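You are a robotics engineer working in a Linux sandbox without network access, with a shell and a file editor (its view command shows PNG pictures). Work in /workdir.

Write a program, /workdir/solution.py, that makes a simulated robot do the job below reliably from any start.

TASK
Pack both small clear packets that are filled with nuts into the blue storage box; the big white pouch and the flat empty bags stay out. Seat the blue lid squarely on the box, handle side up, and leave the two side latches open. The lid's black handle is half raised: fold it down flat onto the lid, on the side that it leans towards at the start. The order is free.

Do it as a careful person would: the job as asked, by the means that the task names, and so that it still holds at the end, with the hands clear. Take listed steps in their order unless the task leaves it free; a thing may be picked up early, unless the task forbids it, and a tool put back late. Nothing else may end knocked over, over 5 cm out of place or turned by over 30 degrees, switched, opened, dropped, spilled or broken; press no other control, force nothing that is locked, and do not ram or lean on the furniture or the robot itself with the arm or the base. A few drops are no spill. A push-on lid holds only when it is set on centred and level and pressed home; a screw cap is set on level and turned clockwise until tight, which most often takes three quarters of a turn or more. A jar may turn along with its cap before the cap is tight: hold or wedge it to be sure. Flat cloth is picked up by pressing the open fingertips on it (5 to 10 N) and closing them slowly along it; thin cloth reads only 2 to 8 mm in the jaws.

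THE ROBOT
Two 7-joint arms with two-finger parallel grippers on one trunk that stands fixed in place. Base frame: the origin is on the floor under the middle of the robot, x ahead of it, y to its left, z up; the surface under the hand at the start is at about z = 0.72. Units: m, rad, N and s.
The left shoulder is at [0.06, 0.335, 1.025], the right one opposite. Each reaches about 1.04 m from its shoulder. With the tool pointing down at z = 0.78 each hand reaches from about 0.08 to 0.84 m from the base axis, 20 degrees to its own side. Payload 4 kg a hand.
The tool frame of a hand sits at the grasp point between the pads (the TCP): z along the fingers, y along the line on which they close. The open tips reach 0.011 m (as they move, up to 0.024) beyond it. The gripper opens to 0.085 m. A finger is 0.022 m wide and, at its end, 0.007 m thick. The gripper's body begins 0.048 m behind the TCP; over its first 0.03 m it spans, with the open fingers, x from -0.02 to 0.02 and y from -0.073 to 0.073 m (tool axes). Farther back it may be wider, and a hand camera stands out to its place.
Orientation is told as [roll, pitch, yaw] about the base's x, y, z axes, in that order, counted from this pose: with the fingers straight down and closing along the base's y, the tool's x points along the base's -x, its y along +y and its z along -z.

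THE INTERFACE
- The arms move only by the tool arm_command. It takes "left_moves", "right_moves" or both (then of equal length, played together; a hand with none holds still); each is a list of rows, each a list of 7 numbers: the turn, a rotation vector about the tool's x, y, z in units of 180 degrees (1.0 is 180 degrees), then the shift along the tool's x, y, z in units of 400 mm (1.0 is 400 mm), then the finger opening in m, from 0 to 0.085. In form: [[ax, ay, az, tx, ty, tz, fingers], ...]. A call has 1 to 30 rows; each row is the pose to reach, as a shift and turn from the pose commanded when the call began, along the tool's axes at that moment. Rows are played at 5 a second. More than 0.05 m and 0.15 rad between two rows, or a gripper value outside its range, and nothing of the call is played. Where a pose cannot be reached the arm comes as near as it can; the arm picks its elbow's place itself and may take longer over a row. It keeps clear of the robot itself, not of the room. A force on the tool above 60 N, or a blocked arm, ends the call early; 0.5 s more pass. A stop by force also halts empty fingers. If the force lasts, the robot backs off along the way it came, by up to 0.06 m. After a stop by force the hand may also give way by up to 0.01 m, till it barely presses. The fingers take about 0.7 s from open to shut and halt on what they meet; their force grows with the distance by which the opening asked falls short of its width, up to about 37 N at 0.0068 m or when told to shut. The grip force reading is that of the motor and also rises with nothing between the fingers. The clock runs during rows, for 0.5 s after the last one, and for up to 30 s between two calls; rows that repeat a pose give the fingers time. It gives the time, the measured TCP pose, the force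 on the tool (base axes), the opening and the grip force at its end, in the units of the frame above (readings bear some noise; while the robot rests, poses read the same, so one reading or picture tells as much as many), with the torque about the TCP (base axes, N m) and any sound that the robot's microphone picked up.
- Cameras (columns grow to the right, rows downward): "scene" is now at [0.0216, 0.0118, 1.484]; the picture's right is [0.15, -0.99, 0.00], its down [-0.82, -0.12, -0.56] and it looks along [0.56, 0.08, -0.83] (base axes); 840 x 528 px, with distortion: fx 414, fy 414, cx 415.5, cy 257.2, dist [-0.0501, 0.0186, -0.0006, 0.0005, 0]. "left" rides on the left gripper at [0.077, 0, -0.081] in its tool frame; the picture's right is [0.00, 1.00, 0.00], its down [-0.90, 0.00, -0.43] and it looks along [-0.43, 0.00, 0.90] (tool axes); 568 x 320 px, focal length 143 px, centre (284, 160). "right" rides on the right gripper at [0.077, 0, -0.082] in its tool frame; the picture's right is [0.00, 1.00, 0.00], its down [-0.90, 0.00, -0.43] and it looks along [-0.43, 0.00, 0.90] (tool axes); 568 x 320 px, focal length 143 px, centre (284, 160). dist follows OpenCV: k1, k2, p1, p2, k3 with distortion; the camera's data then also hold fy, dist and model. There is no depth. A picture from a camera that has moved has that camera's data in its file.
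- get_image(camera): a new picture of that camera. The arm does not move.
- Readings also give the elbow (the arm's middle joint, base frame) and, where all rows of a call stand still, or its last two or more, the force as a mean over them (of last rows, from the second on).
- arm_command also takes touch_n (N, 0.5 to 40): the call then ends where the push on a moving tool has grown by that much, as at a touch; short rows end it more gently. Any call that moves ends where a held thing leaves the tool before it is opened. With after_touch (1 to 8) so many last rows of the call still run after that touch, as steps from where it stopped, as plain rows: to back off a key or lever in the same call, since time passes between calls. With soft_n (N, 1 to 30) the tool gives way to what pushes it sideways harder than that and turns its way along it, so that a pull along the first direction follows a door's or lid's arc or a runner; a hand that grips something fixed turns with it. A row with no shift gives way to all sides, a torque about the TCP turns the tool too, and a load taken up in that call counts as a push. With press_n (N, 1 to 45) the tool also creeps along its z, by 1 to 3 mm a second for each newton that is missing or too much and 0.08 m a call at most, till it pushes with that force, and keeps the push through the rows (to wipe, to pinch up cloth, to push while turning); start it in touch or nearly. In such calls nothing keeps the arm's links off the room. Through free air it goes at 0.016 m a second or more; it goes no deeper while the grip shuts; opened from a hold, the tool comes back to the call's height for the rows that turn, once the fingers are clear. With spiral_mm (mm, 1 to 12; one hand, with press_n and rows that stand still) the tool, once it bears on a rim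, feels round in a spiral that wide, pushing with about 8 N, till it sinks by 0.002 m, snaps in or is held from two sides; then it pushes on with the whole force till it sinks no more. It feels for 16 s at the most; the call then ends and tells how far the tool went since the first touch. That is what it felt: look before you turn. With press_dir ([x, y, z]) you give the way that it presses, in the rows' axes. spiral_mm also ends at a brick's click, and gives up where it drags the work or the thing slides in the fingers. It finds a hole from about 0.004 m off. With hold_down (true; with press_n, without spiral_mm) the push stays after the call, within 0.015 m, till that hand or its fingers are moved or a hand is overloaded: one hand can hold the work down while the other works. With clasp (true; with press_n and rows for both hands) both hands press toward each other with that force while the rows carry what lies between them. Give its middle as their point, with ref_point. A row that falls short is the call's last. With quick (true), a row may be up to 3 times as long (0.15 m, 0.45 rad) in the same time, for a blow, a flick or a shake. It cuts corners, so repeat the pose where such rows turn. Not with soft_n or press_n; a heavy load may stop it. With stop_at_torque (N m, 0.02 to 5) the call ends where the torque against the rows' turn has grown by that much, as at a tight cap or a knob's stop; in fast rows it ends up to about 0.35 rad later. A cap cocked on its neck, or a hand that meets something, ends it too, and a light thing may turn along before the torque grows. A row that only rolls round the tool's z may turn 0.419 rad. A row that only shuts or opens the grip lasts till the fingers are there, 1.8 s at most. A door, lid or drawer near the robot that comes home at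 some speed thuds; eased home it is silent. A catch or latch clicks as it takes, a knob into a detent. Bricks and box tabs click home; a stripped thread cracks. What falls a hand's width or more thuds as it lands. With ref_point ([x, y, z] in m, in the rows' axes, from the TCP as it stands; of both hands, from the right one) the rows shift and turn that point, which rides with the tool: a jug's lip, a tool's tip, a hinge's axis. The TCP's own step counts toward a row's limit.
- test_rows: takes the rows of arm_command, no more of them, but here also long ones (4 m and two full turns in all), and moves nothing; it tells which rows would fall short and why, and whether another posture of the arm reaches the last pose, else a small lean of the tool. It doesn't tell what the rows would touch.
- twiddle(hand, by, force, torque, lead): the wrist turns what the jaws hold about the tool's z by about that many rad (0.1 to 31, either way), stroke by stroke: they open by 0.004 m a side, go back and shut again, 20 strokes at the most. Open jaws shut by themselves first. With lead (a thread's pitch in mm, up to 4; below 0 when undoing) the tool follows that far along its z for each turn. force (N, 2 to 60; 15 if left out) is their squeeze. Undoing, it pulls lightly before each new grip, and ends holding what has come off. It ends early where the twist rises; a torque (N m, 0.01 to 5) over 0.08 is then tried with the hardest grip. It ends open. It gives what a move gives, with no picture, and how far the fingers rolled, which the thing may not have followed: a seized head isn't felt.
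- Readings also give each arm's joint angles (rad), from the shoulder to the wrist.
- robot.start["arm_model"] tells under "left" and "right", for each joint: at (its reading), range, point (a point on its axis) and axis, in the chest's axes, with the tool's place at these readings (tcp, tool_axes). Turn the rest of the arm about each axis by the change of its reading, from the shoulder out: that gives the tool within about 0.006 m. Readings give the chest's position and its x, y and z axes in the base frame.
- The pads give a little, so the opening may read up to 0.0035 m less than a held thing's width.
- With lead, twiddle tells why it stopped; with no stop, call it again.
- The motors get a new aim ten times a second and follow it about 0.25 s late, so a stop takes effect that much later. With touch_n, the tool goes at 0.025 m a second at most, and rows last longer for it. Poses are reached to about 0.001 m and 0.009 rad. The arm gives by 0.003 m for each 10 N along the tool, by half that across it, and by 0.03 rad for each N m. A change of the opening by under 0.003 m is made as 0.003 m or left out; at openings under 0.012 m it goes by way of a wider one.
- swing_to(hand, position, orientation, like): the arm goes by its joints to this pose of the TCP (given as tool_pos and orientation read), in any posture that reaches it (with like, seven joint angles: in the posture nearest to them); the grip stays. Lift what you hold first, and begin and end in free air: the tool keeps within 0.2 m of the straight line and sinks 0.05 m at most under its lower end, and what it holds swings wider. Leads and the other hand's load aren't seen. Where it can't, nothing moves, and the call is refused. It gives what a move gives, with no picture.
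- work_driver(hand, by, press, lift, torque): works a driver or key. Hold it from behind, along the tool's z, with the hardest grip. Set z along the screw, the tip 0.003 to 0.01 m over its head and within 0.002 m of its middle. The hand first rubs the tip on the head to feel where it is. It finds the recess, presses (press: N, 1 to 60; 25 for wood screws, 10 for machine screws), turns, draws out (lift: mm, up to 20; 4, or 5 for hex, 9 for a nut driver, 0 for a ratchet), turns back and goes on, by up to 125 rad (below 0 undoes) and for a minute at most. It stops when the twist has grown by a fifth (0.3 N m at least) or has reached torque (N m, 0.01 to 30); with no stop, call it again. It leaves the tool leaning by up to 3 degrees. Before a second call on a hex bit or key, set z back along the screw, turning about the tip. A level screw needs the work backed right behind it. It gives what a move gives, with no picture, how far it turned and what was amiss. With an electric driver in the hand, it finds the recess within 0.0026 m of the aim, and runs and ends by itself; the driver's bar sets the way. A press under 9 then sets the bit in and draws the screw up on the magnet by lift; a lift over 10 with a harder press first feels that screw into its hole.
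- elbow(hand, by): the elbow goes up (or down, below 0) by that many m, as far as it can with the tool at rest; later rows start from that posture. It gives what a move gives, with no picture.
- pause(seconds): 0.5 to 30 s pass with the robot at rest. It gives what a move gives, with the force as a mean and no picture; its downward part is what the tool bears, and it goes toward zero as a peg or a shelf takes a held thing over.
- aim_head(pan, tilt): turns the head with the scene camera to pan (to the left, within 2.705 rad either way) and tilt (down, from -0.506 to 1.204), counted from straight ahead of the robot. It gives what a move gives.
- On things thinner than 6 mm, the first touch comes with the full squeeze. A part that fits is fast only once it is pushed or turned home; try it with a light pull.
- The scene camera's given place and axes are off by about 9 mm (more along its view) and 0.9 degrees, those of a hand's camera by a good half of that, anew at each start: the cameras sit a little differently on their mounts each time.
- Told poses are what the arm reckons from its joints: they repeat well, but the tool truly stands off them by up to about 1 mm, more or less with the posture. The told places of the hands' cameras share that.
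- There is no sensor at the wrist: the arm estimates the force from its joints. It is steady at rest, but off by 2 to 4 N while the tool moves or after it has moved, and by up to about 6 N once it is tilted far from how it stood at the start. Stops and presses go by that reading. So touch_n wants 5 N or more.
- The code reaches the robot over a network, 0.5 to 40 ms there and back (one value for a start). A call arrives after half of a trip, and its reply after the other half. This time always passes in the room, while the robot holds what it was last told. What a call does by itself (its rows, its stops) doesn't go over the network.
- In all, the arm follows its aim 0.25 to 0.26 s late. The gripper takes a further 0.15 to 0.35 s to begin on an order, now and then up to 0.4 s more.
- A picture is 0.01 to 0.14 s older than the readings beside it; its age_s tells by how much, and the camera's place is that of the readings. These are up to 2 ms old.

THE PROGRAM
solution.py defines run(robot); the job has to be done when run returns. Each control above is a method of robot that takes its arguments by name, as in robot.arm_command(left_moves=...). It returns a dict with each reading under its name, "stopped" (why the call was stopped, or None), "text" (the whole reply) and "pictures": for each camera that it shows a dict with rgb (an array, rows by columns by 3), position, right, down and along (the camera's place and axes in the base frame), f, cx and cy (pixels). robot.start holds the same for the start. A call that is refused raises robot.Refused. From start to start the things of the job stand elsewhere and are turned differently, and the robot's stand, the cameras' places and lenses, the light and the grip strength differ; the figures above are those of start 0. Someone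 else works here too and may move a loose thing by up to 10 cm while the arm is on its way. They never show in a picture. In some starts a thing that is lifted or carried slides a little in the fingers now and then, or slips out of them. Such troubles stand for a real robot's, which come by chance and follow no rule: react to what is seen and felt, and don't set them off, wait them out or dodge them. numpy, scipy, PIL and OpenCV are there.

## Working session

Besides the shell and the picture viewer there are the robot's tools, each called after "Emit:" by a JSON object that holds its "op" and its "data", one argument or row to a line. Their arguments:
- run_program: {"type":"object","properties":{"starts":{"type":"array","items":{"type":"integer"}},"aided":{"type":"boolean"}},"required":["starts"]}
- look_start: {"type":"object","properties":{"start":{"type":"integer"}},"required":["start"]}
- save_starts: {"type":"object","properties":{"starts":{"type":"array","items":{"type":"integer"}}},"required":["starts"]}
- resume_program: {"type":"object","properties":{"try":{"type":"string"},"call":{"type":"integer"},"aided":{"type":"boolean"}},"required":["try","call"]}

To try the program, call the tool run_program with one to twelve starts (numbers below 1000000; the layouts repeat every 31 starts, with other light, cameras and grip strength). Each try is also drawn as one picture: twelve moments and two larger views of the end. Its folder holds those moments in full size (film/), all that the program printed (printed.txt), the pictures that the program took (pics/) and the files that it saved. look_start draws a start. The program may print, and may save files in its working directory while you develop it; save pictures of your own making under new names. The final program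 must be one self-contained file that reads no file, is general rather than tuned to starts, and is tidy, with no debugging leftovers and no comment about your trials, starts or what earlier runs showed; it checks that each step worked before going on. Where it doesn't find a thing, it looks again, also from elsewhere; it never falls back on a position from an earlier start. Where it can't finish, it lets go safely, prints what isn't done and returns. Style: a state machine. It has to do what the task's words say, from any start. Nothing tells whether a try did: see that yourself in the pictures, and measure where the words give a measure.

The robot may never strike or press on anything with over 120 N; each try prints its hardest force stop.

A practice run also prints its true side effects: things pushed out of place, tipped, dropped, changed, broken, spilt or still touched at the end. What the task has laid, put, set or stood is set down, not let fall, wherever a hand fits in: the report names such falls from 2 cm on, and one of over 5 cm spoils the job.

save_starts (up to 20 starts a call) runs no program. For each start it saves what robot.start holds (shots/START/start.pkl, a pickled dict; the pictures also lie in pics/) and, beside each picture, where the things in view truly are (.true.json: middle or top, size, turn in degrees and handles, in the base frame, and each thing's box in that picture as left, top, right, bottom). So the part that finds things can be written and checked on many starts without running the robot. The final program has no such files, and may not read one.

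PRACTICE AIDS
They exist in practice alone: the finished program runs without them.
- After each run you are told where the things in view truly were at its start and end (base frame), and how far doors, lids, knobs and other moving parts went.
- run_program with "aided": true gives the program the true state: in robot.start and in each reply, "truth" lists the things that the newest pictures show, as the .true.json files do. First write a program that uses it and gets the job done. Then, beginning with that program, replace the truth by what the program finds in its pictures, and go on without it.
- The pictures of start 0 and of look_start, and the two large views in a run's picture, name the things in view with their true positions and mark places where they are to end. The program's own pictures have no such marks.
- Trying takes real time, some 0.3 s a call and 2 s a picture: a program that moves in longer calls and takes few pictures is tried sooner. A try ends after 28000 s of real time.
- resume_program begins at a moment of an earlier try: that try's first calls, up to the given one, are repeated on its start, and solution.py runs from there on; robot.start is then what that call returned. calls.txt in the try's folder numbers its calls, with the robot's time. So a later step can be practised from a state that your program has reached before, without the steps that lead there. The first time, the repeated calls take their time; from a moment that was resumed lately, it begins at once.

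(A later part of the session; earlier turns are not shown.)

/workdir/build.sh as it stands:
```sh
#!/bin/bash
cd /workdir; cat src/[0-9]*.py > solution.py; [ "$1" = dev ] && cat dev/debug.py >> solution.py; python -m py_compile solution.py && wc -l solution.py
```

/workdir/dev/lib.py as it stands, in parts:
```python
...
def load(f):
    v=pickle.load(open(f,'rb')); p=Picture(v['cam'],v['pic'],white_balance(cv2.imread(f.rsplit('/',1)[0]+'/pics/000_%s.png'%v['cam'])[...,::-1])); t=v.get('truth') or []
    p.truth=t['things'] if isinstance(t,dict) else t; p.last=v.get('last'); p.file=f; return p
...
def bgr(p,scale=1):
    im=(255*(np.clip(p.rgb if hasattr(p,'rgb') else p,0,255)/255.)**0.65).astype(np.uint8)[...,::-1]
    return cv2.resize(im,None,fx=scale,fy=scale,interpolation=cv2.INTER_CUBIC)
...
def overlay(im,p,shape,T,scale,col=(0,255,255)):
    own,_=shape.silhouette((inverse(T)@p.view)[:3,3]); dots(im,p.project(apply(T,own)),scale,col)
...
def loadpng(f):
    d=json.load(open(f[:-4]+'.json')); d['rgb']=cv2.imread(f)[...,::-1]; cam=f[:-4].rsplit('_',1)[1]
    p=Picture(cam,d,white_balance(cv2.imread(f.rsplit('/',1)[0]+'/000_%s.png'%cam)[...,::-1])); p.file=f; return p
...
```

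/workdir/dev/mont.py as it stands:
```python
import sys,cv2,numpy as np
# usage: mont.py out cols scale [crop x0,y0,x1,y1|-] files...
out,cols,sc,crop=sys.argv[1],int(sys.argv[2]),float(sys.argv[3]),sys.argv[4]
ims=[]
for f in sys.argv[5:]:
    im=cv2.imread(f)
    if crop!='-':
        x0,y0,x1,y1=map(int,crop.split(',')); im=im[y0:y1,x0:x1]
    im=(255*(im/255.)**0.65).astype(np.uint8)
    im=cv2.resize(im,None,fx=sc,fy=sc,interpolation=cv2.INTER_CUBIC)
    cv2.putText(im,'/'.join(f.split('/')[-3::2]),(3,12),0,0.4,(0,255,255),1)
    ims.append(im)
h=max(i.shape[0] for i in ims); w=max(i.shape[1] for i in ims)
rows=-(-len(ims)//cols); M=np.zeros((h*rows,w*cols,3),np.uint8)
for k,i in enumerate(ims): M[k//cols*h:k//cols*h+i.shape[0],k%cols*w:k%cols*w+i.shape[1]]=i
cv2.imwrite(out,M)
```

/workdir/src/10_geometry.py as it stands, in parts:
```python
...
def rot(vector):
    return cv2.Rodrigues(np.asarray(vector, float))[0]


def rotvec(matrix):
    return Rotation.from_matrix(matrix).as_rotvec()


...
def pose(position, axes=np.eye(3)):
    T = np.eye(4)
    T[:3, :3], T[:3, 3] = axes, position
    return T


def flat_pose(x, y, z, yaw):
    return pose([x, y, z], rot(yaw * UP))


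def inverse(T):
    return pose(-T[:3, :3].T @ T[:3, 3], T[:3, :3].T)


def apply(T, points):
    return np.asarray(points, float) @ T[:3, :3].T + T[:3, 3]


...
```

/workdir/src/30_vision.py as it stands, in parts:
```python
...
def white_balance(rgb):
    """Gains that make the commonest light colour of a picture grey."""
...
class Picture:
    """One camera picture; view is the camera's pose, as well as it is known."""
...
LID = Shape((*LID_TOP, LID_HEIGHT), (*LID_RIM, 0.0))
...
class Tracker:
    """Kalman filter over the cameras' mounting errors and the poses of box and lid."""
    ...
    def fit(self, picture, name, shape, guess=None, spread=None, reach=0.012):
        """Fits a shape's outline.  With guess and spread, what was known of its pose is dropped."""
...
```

```bash
cd /workdir; f(){ sed -n '/PICK_LID/,$p' runs/016_start$1/log.txt | sed 's/ \[\[.*//' | cut -c1-170; }; f 39 | head -22; echo; f 42 | head -26; python - <<'EOF'
import pickle, numpy as np
s=pickle.load(open('shots/0/start.pkl','rb'))
print(s['arm_model']['left']['range']); print(s['arm_model']['right']['range'])
EOF
```

```text
#55 t=124 PICK_LID handle 55/54.9
   plan right cost 0.20 grip (0.777 -0.212 0.7733 y14.7 t4.7) to (0.410 0.010 0.7200 y90.0 t0.0)
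   #58 right lid sup 0.98 (0.771 -0.191 0.7211 y-165.4 t0.5) err -1.3 -1.9 -0.9 y-0.4
   #61 right lid sup 0.94 (0.772 -0.189 0.7200 y-165.3 t0.4) err -0.4 -0.3 -2.0 y-0.3
PICK_LID: the right hand did not arrive: it fell short
#63 t=140 RECOVER handle 54/54.9
#63 t=140 SURVEY handle 54/54.9
   #65 scene lid sup 1.00 (0.772 -0.189 0.7199 y-165.3 t0.4) err -0.3 -0.3 -2.1 y-0.3
   #65 scene box sup 0.93 (0.750 0.139 0.7198 y90.0 t0.0) err -0.9 -0.4 -0.2 y-0.0
   #65 find_packets [('(0.786 0.168 0.7400 y82.5 t0.0)', 0.36), ('(0.768 0.480 0.7400 y172.5 t0.0)', 0.31)]
#65 t=144 PICK_LID handle 55/54.9
   plan right cost 0.20 grip (0.777 -0.210 0.7722 y14.7 t4.6) to (0.405 0.060 0.7200 y90.0 t0.0)
   #67 right lid sup 1.00 (0.771 -0.189 0.7198 y-165.4 t0.5) err -0.7 -0.3 -2.2 y-0.4
   #69 right lid sup 0.92 (0.771 -0.189 0.7195 y-165.4 t0.5) err -1.0 -0.1 -2.5 y-0.4
   #71 right lid sup 0.91 (0.771 -0.188 0.7201 y-165.4 t0.5) err -1.3 0.6 -1.9 y-0.4
   plan right cost 0.20 grip (0.776 -0.209 0.7723 y14.5 t4.5) to (0.405 0.060 0.7200 y89.9 t0.0)
   #73 right lid sup 0.79 (0.771 -0.188 0.7200 y-165.5 t0.5) err -1.3 0.7 -2.0 y-0.5
   #75 right (0.776 -0.210 0.7718 y14.5 t4.5) F=[0.9 0.2 0.9] w=0.0299 g=0.1 stop=
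   #76 right (0.776 -0.210 0.7719 y14.4 t4.6) F=[ 1.  -0.4  1. ] w=0.0092 g=37.5 stop=
   #77 right (0.775 -0.210 0.8029 y14.5 t4.6) F=[ 1.9 -1.4 -2.2] w=0.0092 g=38.1 stop=
   #78 right (0.767 -0.212 0.9506 y14.5 t4.5) F=[ 0.2 -0.3 -2.8] w=0.0092 g=38.1 stop=
   #79 right lid sup 0.59 (0.761 -0.191 0.8973 y-165.1 t0.5) err -2.3 0.2 -2.7 y-0.1

#55 t=120 PICK_LID handle 54/54.8
   plan right cost 0.50 grip (0.858 -0.192 0.7723 y88.1 t19.9) to (0.425 -0.020 0.7200 y90.0 t0.0)
   #57 right lid sup 1.00 (0.879 -0.193 0.7219 y85.7 t0.0) err -2.4 -1.3 1.9 y-0.3
   #59 right lid sup 1.00 (0.879 -0.192 0.7216 y85.8 t0.1) err -1.8 -0.4 1.6 y-0.2
   #61 right lid sup 1.00 (0.879 -0.191 0.7222 y85.8 t0.1) err -1.9 0.6 2.2 y-0.2
   plan right cost 0.49 grip (0.857 -0.191 0.7745 y88.0 t20.0) to (0.425 -0.020 0.7200 y89.9 t0.0)
   #63 right lid sup 0.88 (0.879 -0.191 0.7222 y85.8 t0.1) err -1.9 0.7 2.2 y-0.2
   #65 right (0.855 -0.191 0.7717 y88.0 t20.1) F=[-1.6  0.5  1.3] w=0.0305 g=0.0 stop=
   #66 right (0.855 -0.191 0.7718 y88.0 t20.1) F=[-0.4  0.4  1.3] w=0.0000 g=16.8 stop=
PICK_LID: the handle is not between the fingers
#66 t=144 RECOVER handle 56/54.5
#66 t=144 SURVEY handle 56/54.5
   #67 right (0.333 -0.470 1.0233 y39.0 t0.3) F=[-2.2  0.8  0.6] w=0.0000 g=16.7 stop=
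   #68 scene lid sup 1.00 (0.911 -0.242 0.7220 y85.3 t0.3) err -2.5 0.0 2.0 y0.3
   #68 scene box sup 0.93 (0.802 0.139 0.7199 y89.9 t0.0) err 1.0 -0.2 -0.1 y-0.1
   #68 find_packets [('(0.818 0.486 0.7400 y150.0 t0.0)', 0.34)]
#68 t=150 PICK_LID handle 55/54.5
   plan right cost 0.59 grip (0.887 -0.241 0.7736 y88.7 t25.2) to (0.425 -0.015 0.7200 y89.9 t0.0)
   #70 right lid sup 0.99 (0.911 -0.241 0.7229 y85.2 t0.2) err -2.2 0.6 2.9 y0.2
   #72 right lid sup 1.00 (0.911 -0.241 0.7218 y85.2 t0.2) err -2.4 0.7 1.8 y0.2
   #74 right lid sup 1.00 (0.912 -0.241 0.7213 y85.2 t0.2) err -1.4 0.9 1.3 y0.2
   plan right cost 0.60 grip (0.888 -0.240 0.7734 y88.6 t25.0) to (0.425 -0.015 0.7200 y89.9 t0.0)
   #76 right lid sup 0.86 (0.912 -0.241 0.7212 y85.2 t0.3) err -1.3 1.1 1.2 y0.2
   #78 right (0.888 -0.239 0.7705 y88.9 t24.9) F=[-1.9 -0.6  0.9] w=0.0300 g=0.1 stop=
   #79 right (0.887 -0.240 0.7713 y88.9 t24.9) F=[-1.9 -0.1  1.5] w=0.0092 g=21.7 stop=
   #80 right (0.888 -0.240 0.8010 y88.9 t24.8) F=[-1.4  1.5  0.9] w=0.0092 g=21.2 stop=
[[-3.05433, 3.05433], [-2.19911, 2.19911], [-3.05433, 3.05433], [0.03491, 2.53073], [-3.05433, 3.05433], [-2.04204, 2.04204], [-3.05433, 3.05433]]
[[-3.05433, 3.05433], [-2.19911, 2.19911], [-3.05433, 3.05433], [0.03491, 2.53073], [-3.05433, 3.05433], [-2.04204, 2.04204], [-3.05433, 3.05433]]
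```

```bash
cd /workdir; cat > solution.py <<'EOF'
def run(robot):
    s = robot.start
    print(s["text"][:1500])
EOF
ls runs/016_start35/pics | head -40 | tr '\n' ' '; sed -n 54,64p runs/016_start39/calls.txt; sed -n 177,184p runs/016_start44/calls.txt
```

```text
000_left.json 000_left.png 000_right.json 000_right.png 000_scene.json 000_scene.png 005_scene.json 005_scene.png 008_left.json 008_left.png 010_left.json 010_left.png 013_left.json 013_left.png 015_scene.json 015_scene.png 018_left.json 018_left.png 032_left.json 032_left.png 042_left.json 042_left.png 045_scene.json 045_scene.png 048_left.json 048_left.png 060_left.json 060_left.png 069_left.json 069_left.png 071_scene.json 071_scene.png 073_right.json 073_right.png 076_right.json 076_right.png 078_right.json 078_right.png 081_right.json 081_right.png 54 124.1 s arm_command
55 124.1 s get_image
56 130.7 s arm_command
57 131.8 s arm_command
58 131.9 s get_image
59 132.8 s arm_command
60 136.4 s arm_command
61 136.4 s get_image
62 139.4 s arm_command
63 140.1 s arm_command
64 143.8 s arm_command
177 353.8 s arm_command
178 355.0 s arm_command
179 357.4 s arm_command
180 358.4 s arm_command
181 362.0 s arm_command
182 362.0 s get_image
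183 367.0 s arm_command
184 368.0 s arm_command
```

Emit:
{"op": "resume_program", "data": {
  "try": "016_start39",
  "call": 63
}}

```text
start 39: the program ran to its end; ended at 140 s after 0 calls; force stops 0; side effects: none; picture: runs/017_start39/film.png
truly, at the start (base frame, m): nut packet middle [0.601, 0.139, 0.75], turned -90.0 degrees; storage box middle [0.751, 0.139, 0.78], turned -90.0 degrees; nut packet middle [0.3, -0.09, 0.73], turned -2.0 degrees; storage box lid middle [0.772, -0.189, 0.732], turned -165.0 degrees; storage box handle middle [0.776, -0.204, 0.76], turned to 54.9 degrees (shut 0.0, open 180.0); clear tub middle [0.601, 0.139, 0.747], turned -90.0 degrees; right box latch middle [0.751, 0.005, 0.82], turned to 80.0 degrees (shut 0.0, open 80.0); small zip bag middle [0.522, 0.334, 0.722]; left box latch middle [0.751, 0.272, 0.82], turned to 80.0 degrees (shut 0.0, open 80.0)
truly, at the end (base frame, m): nut packet middle [0.751, 0.171, 0.734]; storage box middle [0.751, 0.139, 0.78], turned -90.0 degrees; nut packet middle [0.757, 0.148, 0.752]; storage box lid middle [0.772, -0.189, 0.732], turned -165.0 degrees; storage box handle middle [0.776, -0.204, 0.76], turned to 54.9 degrees (shut 0.0, open 180.0); right box latch middle [0.751, 0.005, 0.82], turned to 80.0 degrees (shut 0.0, open 80.0); torn zip bag middle [0.625, -0.258, 0.722]; small zip bag middle [0.535, -0.148, 0.722]; small zip bag middle [0.53, -0.258, 0.722]; kitchen scale middle [0.71, -0.46, 0.729], turned -90.0 degrees; small zip bag middle [0.532, -0.368, 0.722]; small zip bag middle [0.522, 0.334, 0.722]; clear tub middle [0.599, 0.138, 0.747], turned -90.0 degrees; kitchen scale tare button middle [0.624, -0.515, 0.739], slid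 to -0.0 (shut 0.0, open 0.002); bowl middle [0.644, 0.353, 0.756], turned -90.0 degrees; spoon middle [0.646, 0.32, 0.769], turned 94.0 degrees
truly, parts that move: storage box handle turns from 0 (shut) to 180 (open) degrees: 54.9 at the start, 54.9 to 54.9 on the way, 54.9 at the end; right box latch turns from 0 (shut) to 80 (open) degrees: 80 at the start, 80 to 80 on the way, 80 at the end; left box latch turns from 0 (shut) to 80 (open) degrees: 80 at the start, 80 to 80 on the way, 80 at the end; kitchen scale tare button slides from 0 (shut) to 2 (open) mm: -0 at the start, -0 to -0 on the way, -0 at the end
t: 140.1
left_tool_pos: [0.3302, 0.4701, 1.0204]
left_orientation: [0.005, -0.001, 2.47]
left_contact_force: [-0.8, -0.6, -1.0]
left_torque: [0.13, -0.17, 0.01]
left_grip_width: 0.0847
left_grasp_force: 0.1
left_joint angles: [-0.775, 0.044, -0.304, 1.906, 0.014, 1.201, 1.14]
left_elbow: [0.0681, 0.3451, 1.4449]
right_tool_pos: [0.7338, -0.1843, 0.9505]
right_orientation: [-0.037, 0.073, 2.852]
right_contact_force: [-0.9, -0.9, -0.9]
right_torque: [0.09, -0.15, 0.04]
right_grip_width: 0.0851
right_grasp_force: 0.1
right_joint angles: [3.06, -1.227, 1.609, 0.616, 1.367, 1.752, -0.84]
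right_elbow: [0.4541, -0.35, 1.1729]
right hand out of reach, approached as far as the arm can: row 1 (row 1: joint 1 at its end (1 is at the shoulder); short by 0.005 m and 0.052 rad)
right joints allow a turn about the tool's z of: [2.094, -3.84]
chest position: [0.0001, -0.0001, 1.0248]
chest axes: [[1.0, 0.0, 0.0], [0.0, 1.0, 0.0], [0.0, 0.0, 1.0]]
head pan, tilt: [0.002, 0.85]
```

Emit:
{"op": "resume_program", "data": {
  "try": "016_start44",
  "call": 180
}}

```text
start 44: the program ran to its end; ended at 358 s after 0 calls; force stops 0; side effects: none; picture: runs/018_start44/film.png
truly, at the start (base frame, m): nut packet middle [0.601, 0.239, 0.75], turned -90.0 degrees; storage box middle [0.751, 0.239, 0.78], turned -90.0 degrees; nut packet middle [0.475, 0.142, 0.73], turned 6.0 degrees; storage box lid middle [0.929, -0.07, 0.73], turned 140.0 degrees; storage box handle middle [0.919, -0.082, 0.759], turned to 54.8 degrees (shut 0.0, open 180.0); clear tub middle [0.601, 0.239, 0.747], turned -90.0 degrees; small zip bag middle [0.53, -0.158, 0.722]; small zip bag middle [0.535, -0.048, 0.722]; small zip bag middle [0.522, 0.434, 0.722]; left box latch middle [0.751, 0.372, 0.82], turned to 80.0 degrees (shut 0.0, open 80.0); spoon middle [0.646, 0.42, 0.769], turned 94.0 degrees; small zip bag middle [0.532, -0.268, 0.722]; bowl middle [0.644, 0.453, 0.756], turned -90.0 degrees; torn zip bag middle [0.625, -0.158, 0.722]; right box latch middle [0.751, 0.105, 0.82], turned to 80.0 degrees (shut 0.0, open 80.0)
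truly, at the end (base frame, m): nut packet middle [0.774, 0.164, 0.734]; storage box middle [0.78, 0.162, 0.78], turned -90.0 degrees; nut packet middle [0.774, 0.145, 0.751]; storage box lid middle [0.781, 0.162, 0.843], turned 90.0 degrees; storage box handle middle [0.783, 0.162, 0.876], turned to 93.4 degrees (shut 0.0, open 180.0); left box latch middle [0.78, 0.296, 0.82], turned to 80.0 degrees (shut 0.0, open 80.0); right box latch middle [0.78, 0.029, 0.82], turned to 80.0 degrees (shut 0.0, open 80.0); clear tub middle [0.601, 0.24, 0.747], turned -90.0 degrees; small zip bag middle [0.774, 0.432, 0.722]; spoon middle [0.646, 0.42, 0.769], turned 94.0 degrees; small zip bag middle [0.775, 0.442, 0.725]; bowl middle [0.644, 0.453, 0.756], turned -90.0 degrees; flour scoop middle [0.55, -0.53, 0.736], turned -86.0 degrees; small zip bag middle [0.535, -0.048, 0.722]; kitchen scale tare button middle [0.624, -0.415, 0.739], slid to -0.0 (shut 0.0, open 0.002); small zip bag middle [0.532, -0.268, 0.722]
truly, parts that move: storage box handle turns from 0 (shut) to 180 (open) degrees: 54.8 at the start, 49.2 to 93.9 on the way, 93.4 at the end; left box latch turns from 0 (shut) to 80 (open) degrees: 80 at the start, 80 to 80 on the way, 80 at the end; right box latch turns from 0 (shut) to 80 (open) degrees: 80 at the start, 80 to 80 on the way, 80 at the end; kitchen scale tare button slides from 0 (shut) to 2 (open) mm: -0 at the start, -0 to -0 on the way, -0 at the end
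t: 358.4
left_tool_pos: [0.7455, 0.171, 0.9537]
left_orientation: [-0.058, 0.173, 2.571]
left_contact_force: [1.5, 0.1, 0.9]
left_torque: [-0.01, 0.09, -0.02]
left_grip_width: 0.0853
left_grasp_force: 0.2
left_joint angles: [-0.061, 1.292, -1.773, 0.7, -1.525, -1.745, 3.054]
left_elbow: [0.461, 0.3678, 1.147]
left hand out of reach, approached as far as the arm can: row 2 (row 2: joint 7 at its end (1 is at the shoulder); short by 0.004 m and 0.14 rad)
right_tool_pos: [0.3302, -0.4691, 1.0222]
right_orientation: [0.002, -0.002, -2.464]
right_contact_force: [-0.6, -0.2, 1.7]
right_torque: [0.0, -0.11, 0.17]
right_grip_width: 0.0299
right_grasp_force: 0.0
right_joint angles: [1.37, -0.527, 1.326, 1.943, 0.524, 1.37, 0.482]
right_elbow: [0.029, -0.5339, 1.3919]
left joints allow a turn about the tool's z of: [0.0, -6.109]
chest position: [-0.0002, 0.0, 1.0248]
chest axes: [[1.0, 0.0, 0.0], [0.0, 1.0, 0.0], [0.0, 0.0, 1.0]]
head pan, tilt: [0.0, 0.85]
```

```bash
cd /workdir; ls runs/016_start35/pics/*_right.png | tr '\n' ' '; python dev/mont.py /tmp/m.png 2 1 - $(ls runs/016_start35/pics/*_right.png | sed -n '5,6p;10,10p;15,15p')
```

```text
runs/016_start35/pics/000_right.png runs/016_start35/pics/073_right.png runs/016_start35/pics/076_right.png runs/016_start35/pics/078_right.png runs/016_start35/pics/081_right.png runs/016_start35/pics/088_right.png runs/016_start35/pics/100_right.png runs/016_start35/pics/103_right.png runs/016_start35/pics/105_right.png runs/016_start35/pics/107_right.png runs/016_start35/pics/117_right.png runs/016_start35/pics/119_right.png runs/016_start35/pics/122_right.png runs/016_start35/pics/124_right.png runs/016_start35/pics/131_right.png runs/016_start35/pics/133_right.png 
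```

View /tmp/m.png

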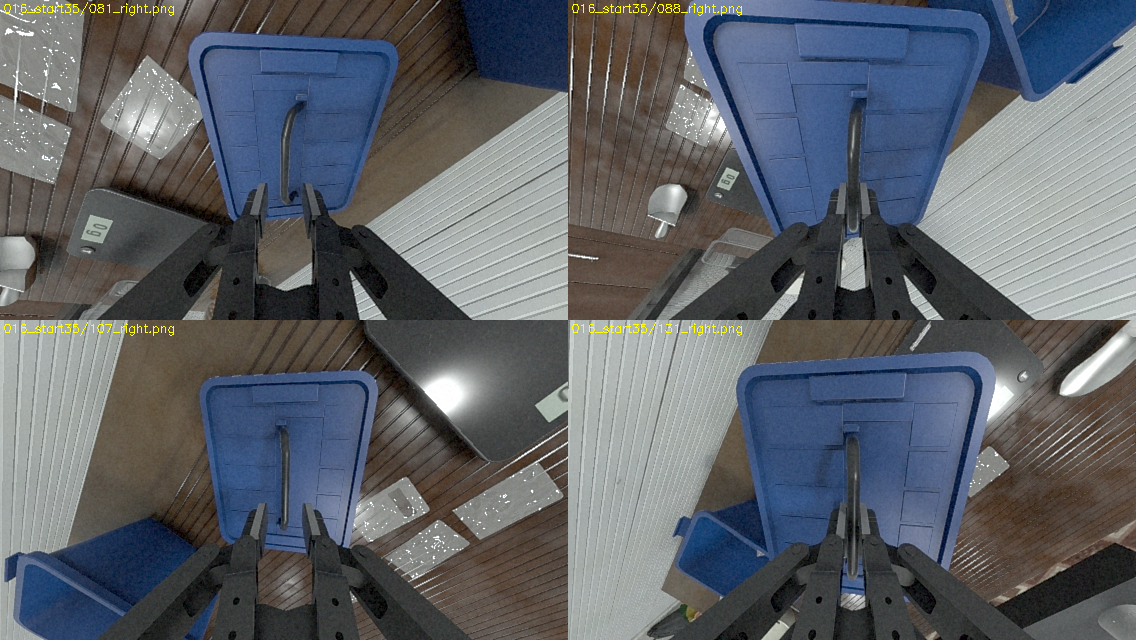

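```bash
cd /workdir; cat dev/lib.py | head -40; cat runs/016_start35/pics/088_right.json; ./build.sh dev
cat > dev/t16.py <<'EOF'
import sys, json; sys.path.insert(0,'/workdir')
import numpy as np, glob
from PIL import Image
src=''.join(open(f).read() for f in sorted(glob.glob('/workdir/src/[0-9]*.py'))); exec(src)
def pic(run,name,cam):
    d=json.load(open(f'/workdir/runs/{run}/pics/{name}.json')); d['rgb']=np.array(Image.open(f'/workdir/runs/{run}/pics/{name}.png').convert('RGB'))
    return Picture(cam,d,white_balance(np.array(Image.open(f'/workdir/runs/{run}/pics/000_{cam}.png').convert('RGB'))))
p=pic('016_start35','088_right','right'); tr=Tracker(); tr.covariance[:18,:18]*=0.1
lid=flat_pose(0.832-0.024,-0.198-0.005,0.7194+0.1806,np.radians(129.7)); tcp=np.array([0.791,-0.216,0.9527])
for sw in [(0,0),(0.2,0),(-0.2,0),(0.4,0),(-0.4,0),(0,0.2),(0,-0.2),(0.2,0.2),(-0.2,0.2),(0.2,-0.2),(-0.2,-0.2)]:
    R=rot(lid[:3,:3]@[*sw,0]); g=pose(tcp+R@(lid[:3,3]-tcp),R@lid[:3,:3])
    f=tr.fit(p,'lid',LID,g,[0.008,0.008,0.008,0.1,0.1,0.05],reach=0.02)
    print(sw, round(f.support,2), np.round(f.place[:3,3],3), np.round(np.degrees(rotvec(lid[:3,:3].T@f.place[:3,:3])),1))
EOF
python dev/t16.py
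```

```text
import glob,pickle,sys,time
_src=''.join(open(f).read() for f in sorted(glob.glob('/workdir/src/[0-9]*.py')))
exec(compile(_src,'sol','exec'))
np.set_printoptions(precision=4,suppress=True,linewidth=160)
def load(f):
    v=pickle.load(open(f,'rb')); p=Picture(v['cam'],v['pic'],white_balance(cv2.imread(f.rsplit('/',1)[0]+'/pics/000_%s.png'%v['cam'])[...,::-1])); t=v.get('truth') or []
    p.truth=t['things'] if isinstance(t,dict) else t; p.last=v.get('last'); p.file=f; return p
def true_pose(truth,name):
    T={t['name']:t for t in truth}
    if name=='box':
        t=T['storage box']; return flat_pose(*t['centre'][:2],TABLE_Z,np.radians(t['yaw']))
    t=T['storage box lid']; return flat_pose(*t['centre'][:2],t['centre'][2]-0.01,np.radians(t['yaw']))
def bgr(p,scale=1):
    im=(255*(np.clip(p.rgb if hasattr(p,'rgb') else p,0,255)/255.)**0.65).astype(np.uint8)[...,::-1]
    return cv2.resize(im,None,fx=scale,fy=scale,interpolation=cv2.INTER_CUBIC)
def dots(im,uv,scale,col=(0,255,255),r=1):
    for u,v in uv:
        if abs(u)<5000 and abs(v)<5000: cv2.circle(im,(int((u+.5)*scale),int((v+.5)*scale)),r,col,-1)
def overlay(im,p,shape,T,scale,col=(0,255,255)):
    own,_=shape.silhouette((inverse(T)@p.view)[:3,3]); dots(im,p.project(apply(T,own)),scale,col)
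def mosaic(ims,cols):
    h=max(i.shape[0] for i in ims); w=max(i.shape[1] for i in ims); M=np.zeros((h*-(-len(ims)//cols),w*cols,3),np.uint8)
    for k,i in enumerate(ims): M[k//cols*h:k//cols*h+i.shape[0],k%cols*w:k%cols*w+i.shape[1]]=i
    return M
def err(T,G):
    return '%5.1f %5.1f %5.1f yaw %5.1f tilt %4.1f'%(*(1000*(T[:3,3]-G[:3,3])),np.degrees(wrap(yaw_of(T)-yaw_of(G),np.pi)),np.degrees(tilt_of(T)))
import json
def loadpng(f):
    d=json.load(open(f[:-4]+'.json')); d['rgb']=cv2.imread(f)[...,::-1]; cam=f[:-4].rsplit('_',1)[1]
    p=Picture(cam,d,white_balance(cv2.imread(f.rsplit('/',1)[0]+'/000_%s.png'%cam)[...,::-1])); p.file=f; return p
class FakeRobot:
    def __init__(self,s): self.start=pickle.load(open(f'/workdir/shots/{s}/start.pkl','rb')); self.truth=json.load(open(f'/workdir/shots/{s}/pics/000_scene.true.json'))['things']
{"position": [0.7295, -0.1578, 1.0242], "right": [0.761, 0.6315, 0.1491], "down": [0.4897, -0.7098, 0.5063], "along": [0.4256, -0.3122, -0.8493], "f": 142.6, "cx": 284.0, "cy": 160.0, "age_s": 0.124}1366 solution.py
(0, 0) 0.42 [ 0.809 -0.202  0.892] [ 9.3  0.2 -0.5]
(0.2, 0) 0.42 [ 0.809 -0.202  0.892] [ 9.4  0.1 -0.5]
(-0.2, 0) 0.26 [ 0.814 -0.21   0.912] [-7.7 -3.2 -3. ]
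(0.4, 0) 0.03 [ 0.789 -0.216  0.895] [22.6 -2.4  0.3]
(-0.4, 0) 0.02 [ 0.822 -0.19   0.911] [-23.5  -1.9   0.2]
(0, 0.2) 0.15 [ 0.808 -0.214  0.893] [ 5.8  2.  -1.4]
(0, -0.2) 0.39 [ 0.786 -0.194  0.884] [-2.1  0.2 -0.2]
(0.2, 0.2) 0.23 [ 0.815 -0.215  0.893] [ 8.7  2.3 -3. ]
(-0.2, 0.2) 0.25 [ 0.814 -0.21   0.912] [-7.4 -2.7 -2.7]
(0.2, -0.2) 0.38 [ 0.783 -0.19   0.885] [-1.9  0.2 -0.4]
(-0.2, -0.2) 0.26 [ 0.799 -0.19   0.907] [ -3.3 -13.6 -10.2]
```

```bash
cd /workdir; cat > dev/t16.py <<'EOF'
import sys; sys.path.insert(0,'/workdir/dev')
from lib import *
p=loadpng('/workdir/runs/016_start35/pics/088_right.png'); tr=Tracker(); tr.covariance[:18,:18]*=0.1
lid=flat_pose(0.832-0.024,-0.198-0.005,0.7194+0.1806,np.radians(129.7)); tcp=np.array([0.791,-0.216,0.9527])
res=[]
for sw in itertools.product((0,0.2,-0.2),(0,0.15,-0.15)):
    R=rot(lid[:3,:3]@[*sw,0]); g=pose(tcp+R@(lid[:3,3]-tcp),R@lid[:3,:3])
    f=tr.fit(p,'lid',LID,g,[0.02,0.02,0.02,0.2,0.2,0.1],reach=0.02)
    f2=tr.fit(p,'lid',LID,f.place,[0.02,0.02,0.02,0.2,0.2,0.1],reach=0.02)
    res.append(f2)
    print(sw, round(f.support,2), round(f2.support,2), np.round(apply(inverse(lid),f2.place[:3,3]),3), np.round(np.degrees(rotvec(lid[:3,:3].T@f2.place[:3,:3])),1), 'tcp in lid', np.round(apply(inverse(f2.place),tcp),3))
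b=max(res,key=lambda f:f.support); im=bgr(p,2); overlay(im,p,LID,b.place,2); overlay(im,p,LID,lid,2,(0,0,255)); cv2.imwrite('/tmp/m.png',im)
EOF
python dev/t16.py
```

```text
(0, 0) 0.42 0.42 [-0.    -0.002 -0.008] [ 9.4  0.1 -0.5] tcp in lid [0.001 0.033 0.057]
(0, 0.15) 0.25 0.26 [-0.006  0.018 -0.009] [-10.6   6.9   4.8] tcp in lid [-0.    -0.008  0.061]
(0, -0.15) 0.41 0.41 [ 0.028  0.018 -0.016] [-7.2  0.3 -0.6] tcp in lid [-0.027 -0.005  0.068]
(0.2, 0) 0.42 0.42 [-0.    -0.001 -0.008] [ 9.4  0.1 -0.5] tcp in lid [0.001 0.033 0.057]
(0.2, 0.15) 0.28 0.33 [-0.01  -0.02   0.013] [27.8  0.  -0.6] tcp in lid [0.01  0.055 0.016]
(0.2, -0.15) 0.45 0.41 [-0.    -0.001 -0.008] [ 9.4  0.1 -0.5] tcp in lid [0.001 0.033 0.057]
(-0.2, 0) 0.27 0.26 [-0.009 -0.001  0.013] [-7.2 -3.3 -3.2] tcp in lid [0.011 0.018 0.042]
(-0.2, 0.15) 0.26 0.27 [-0.009 -0.     0.012] [-7.4 -2.8 -2.7] tcp in lid [0.011 0.017 0.043]
(-0.2, -0.15) 0.27 0.28 [-0.007  0.027 -0.014] [-14.8  -6.4  -6.3] tcp in lid [ 0.017 -0.021  0.062]
```

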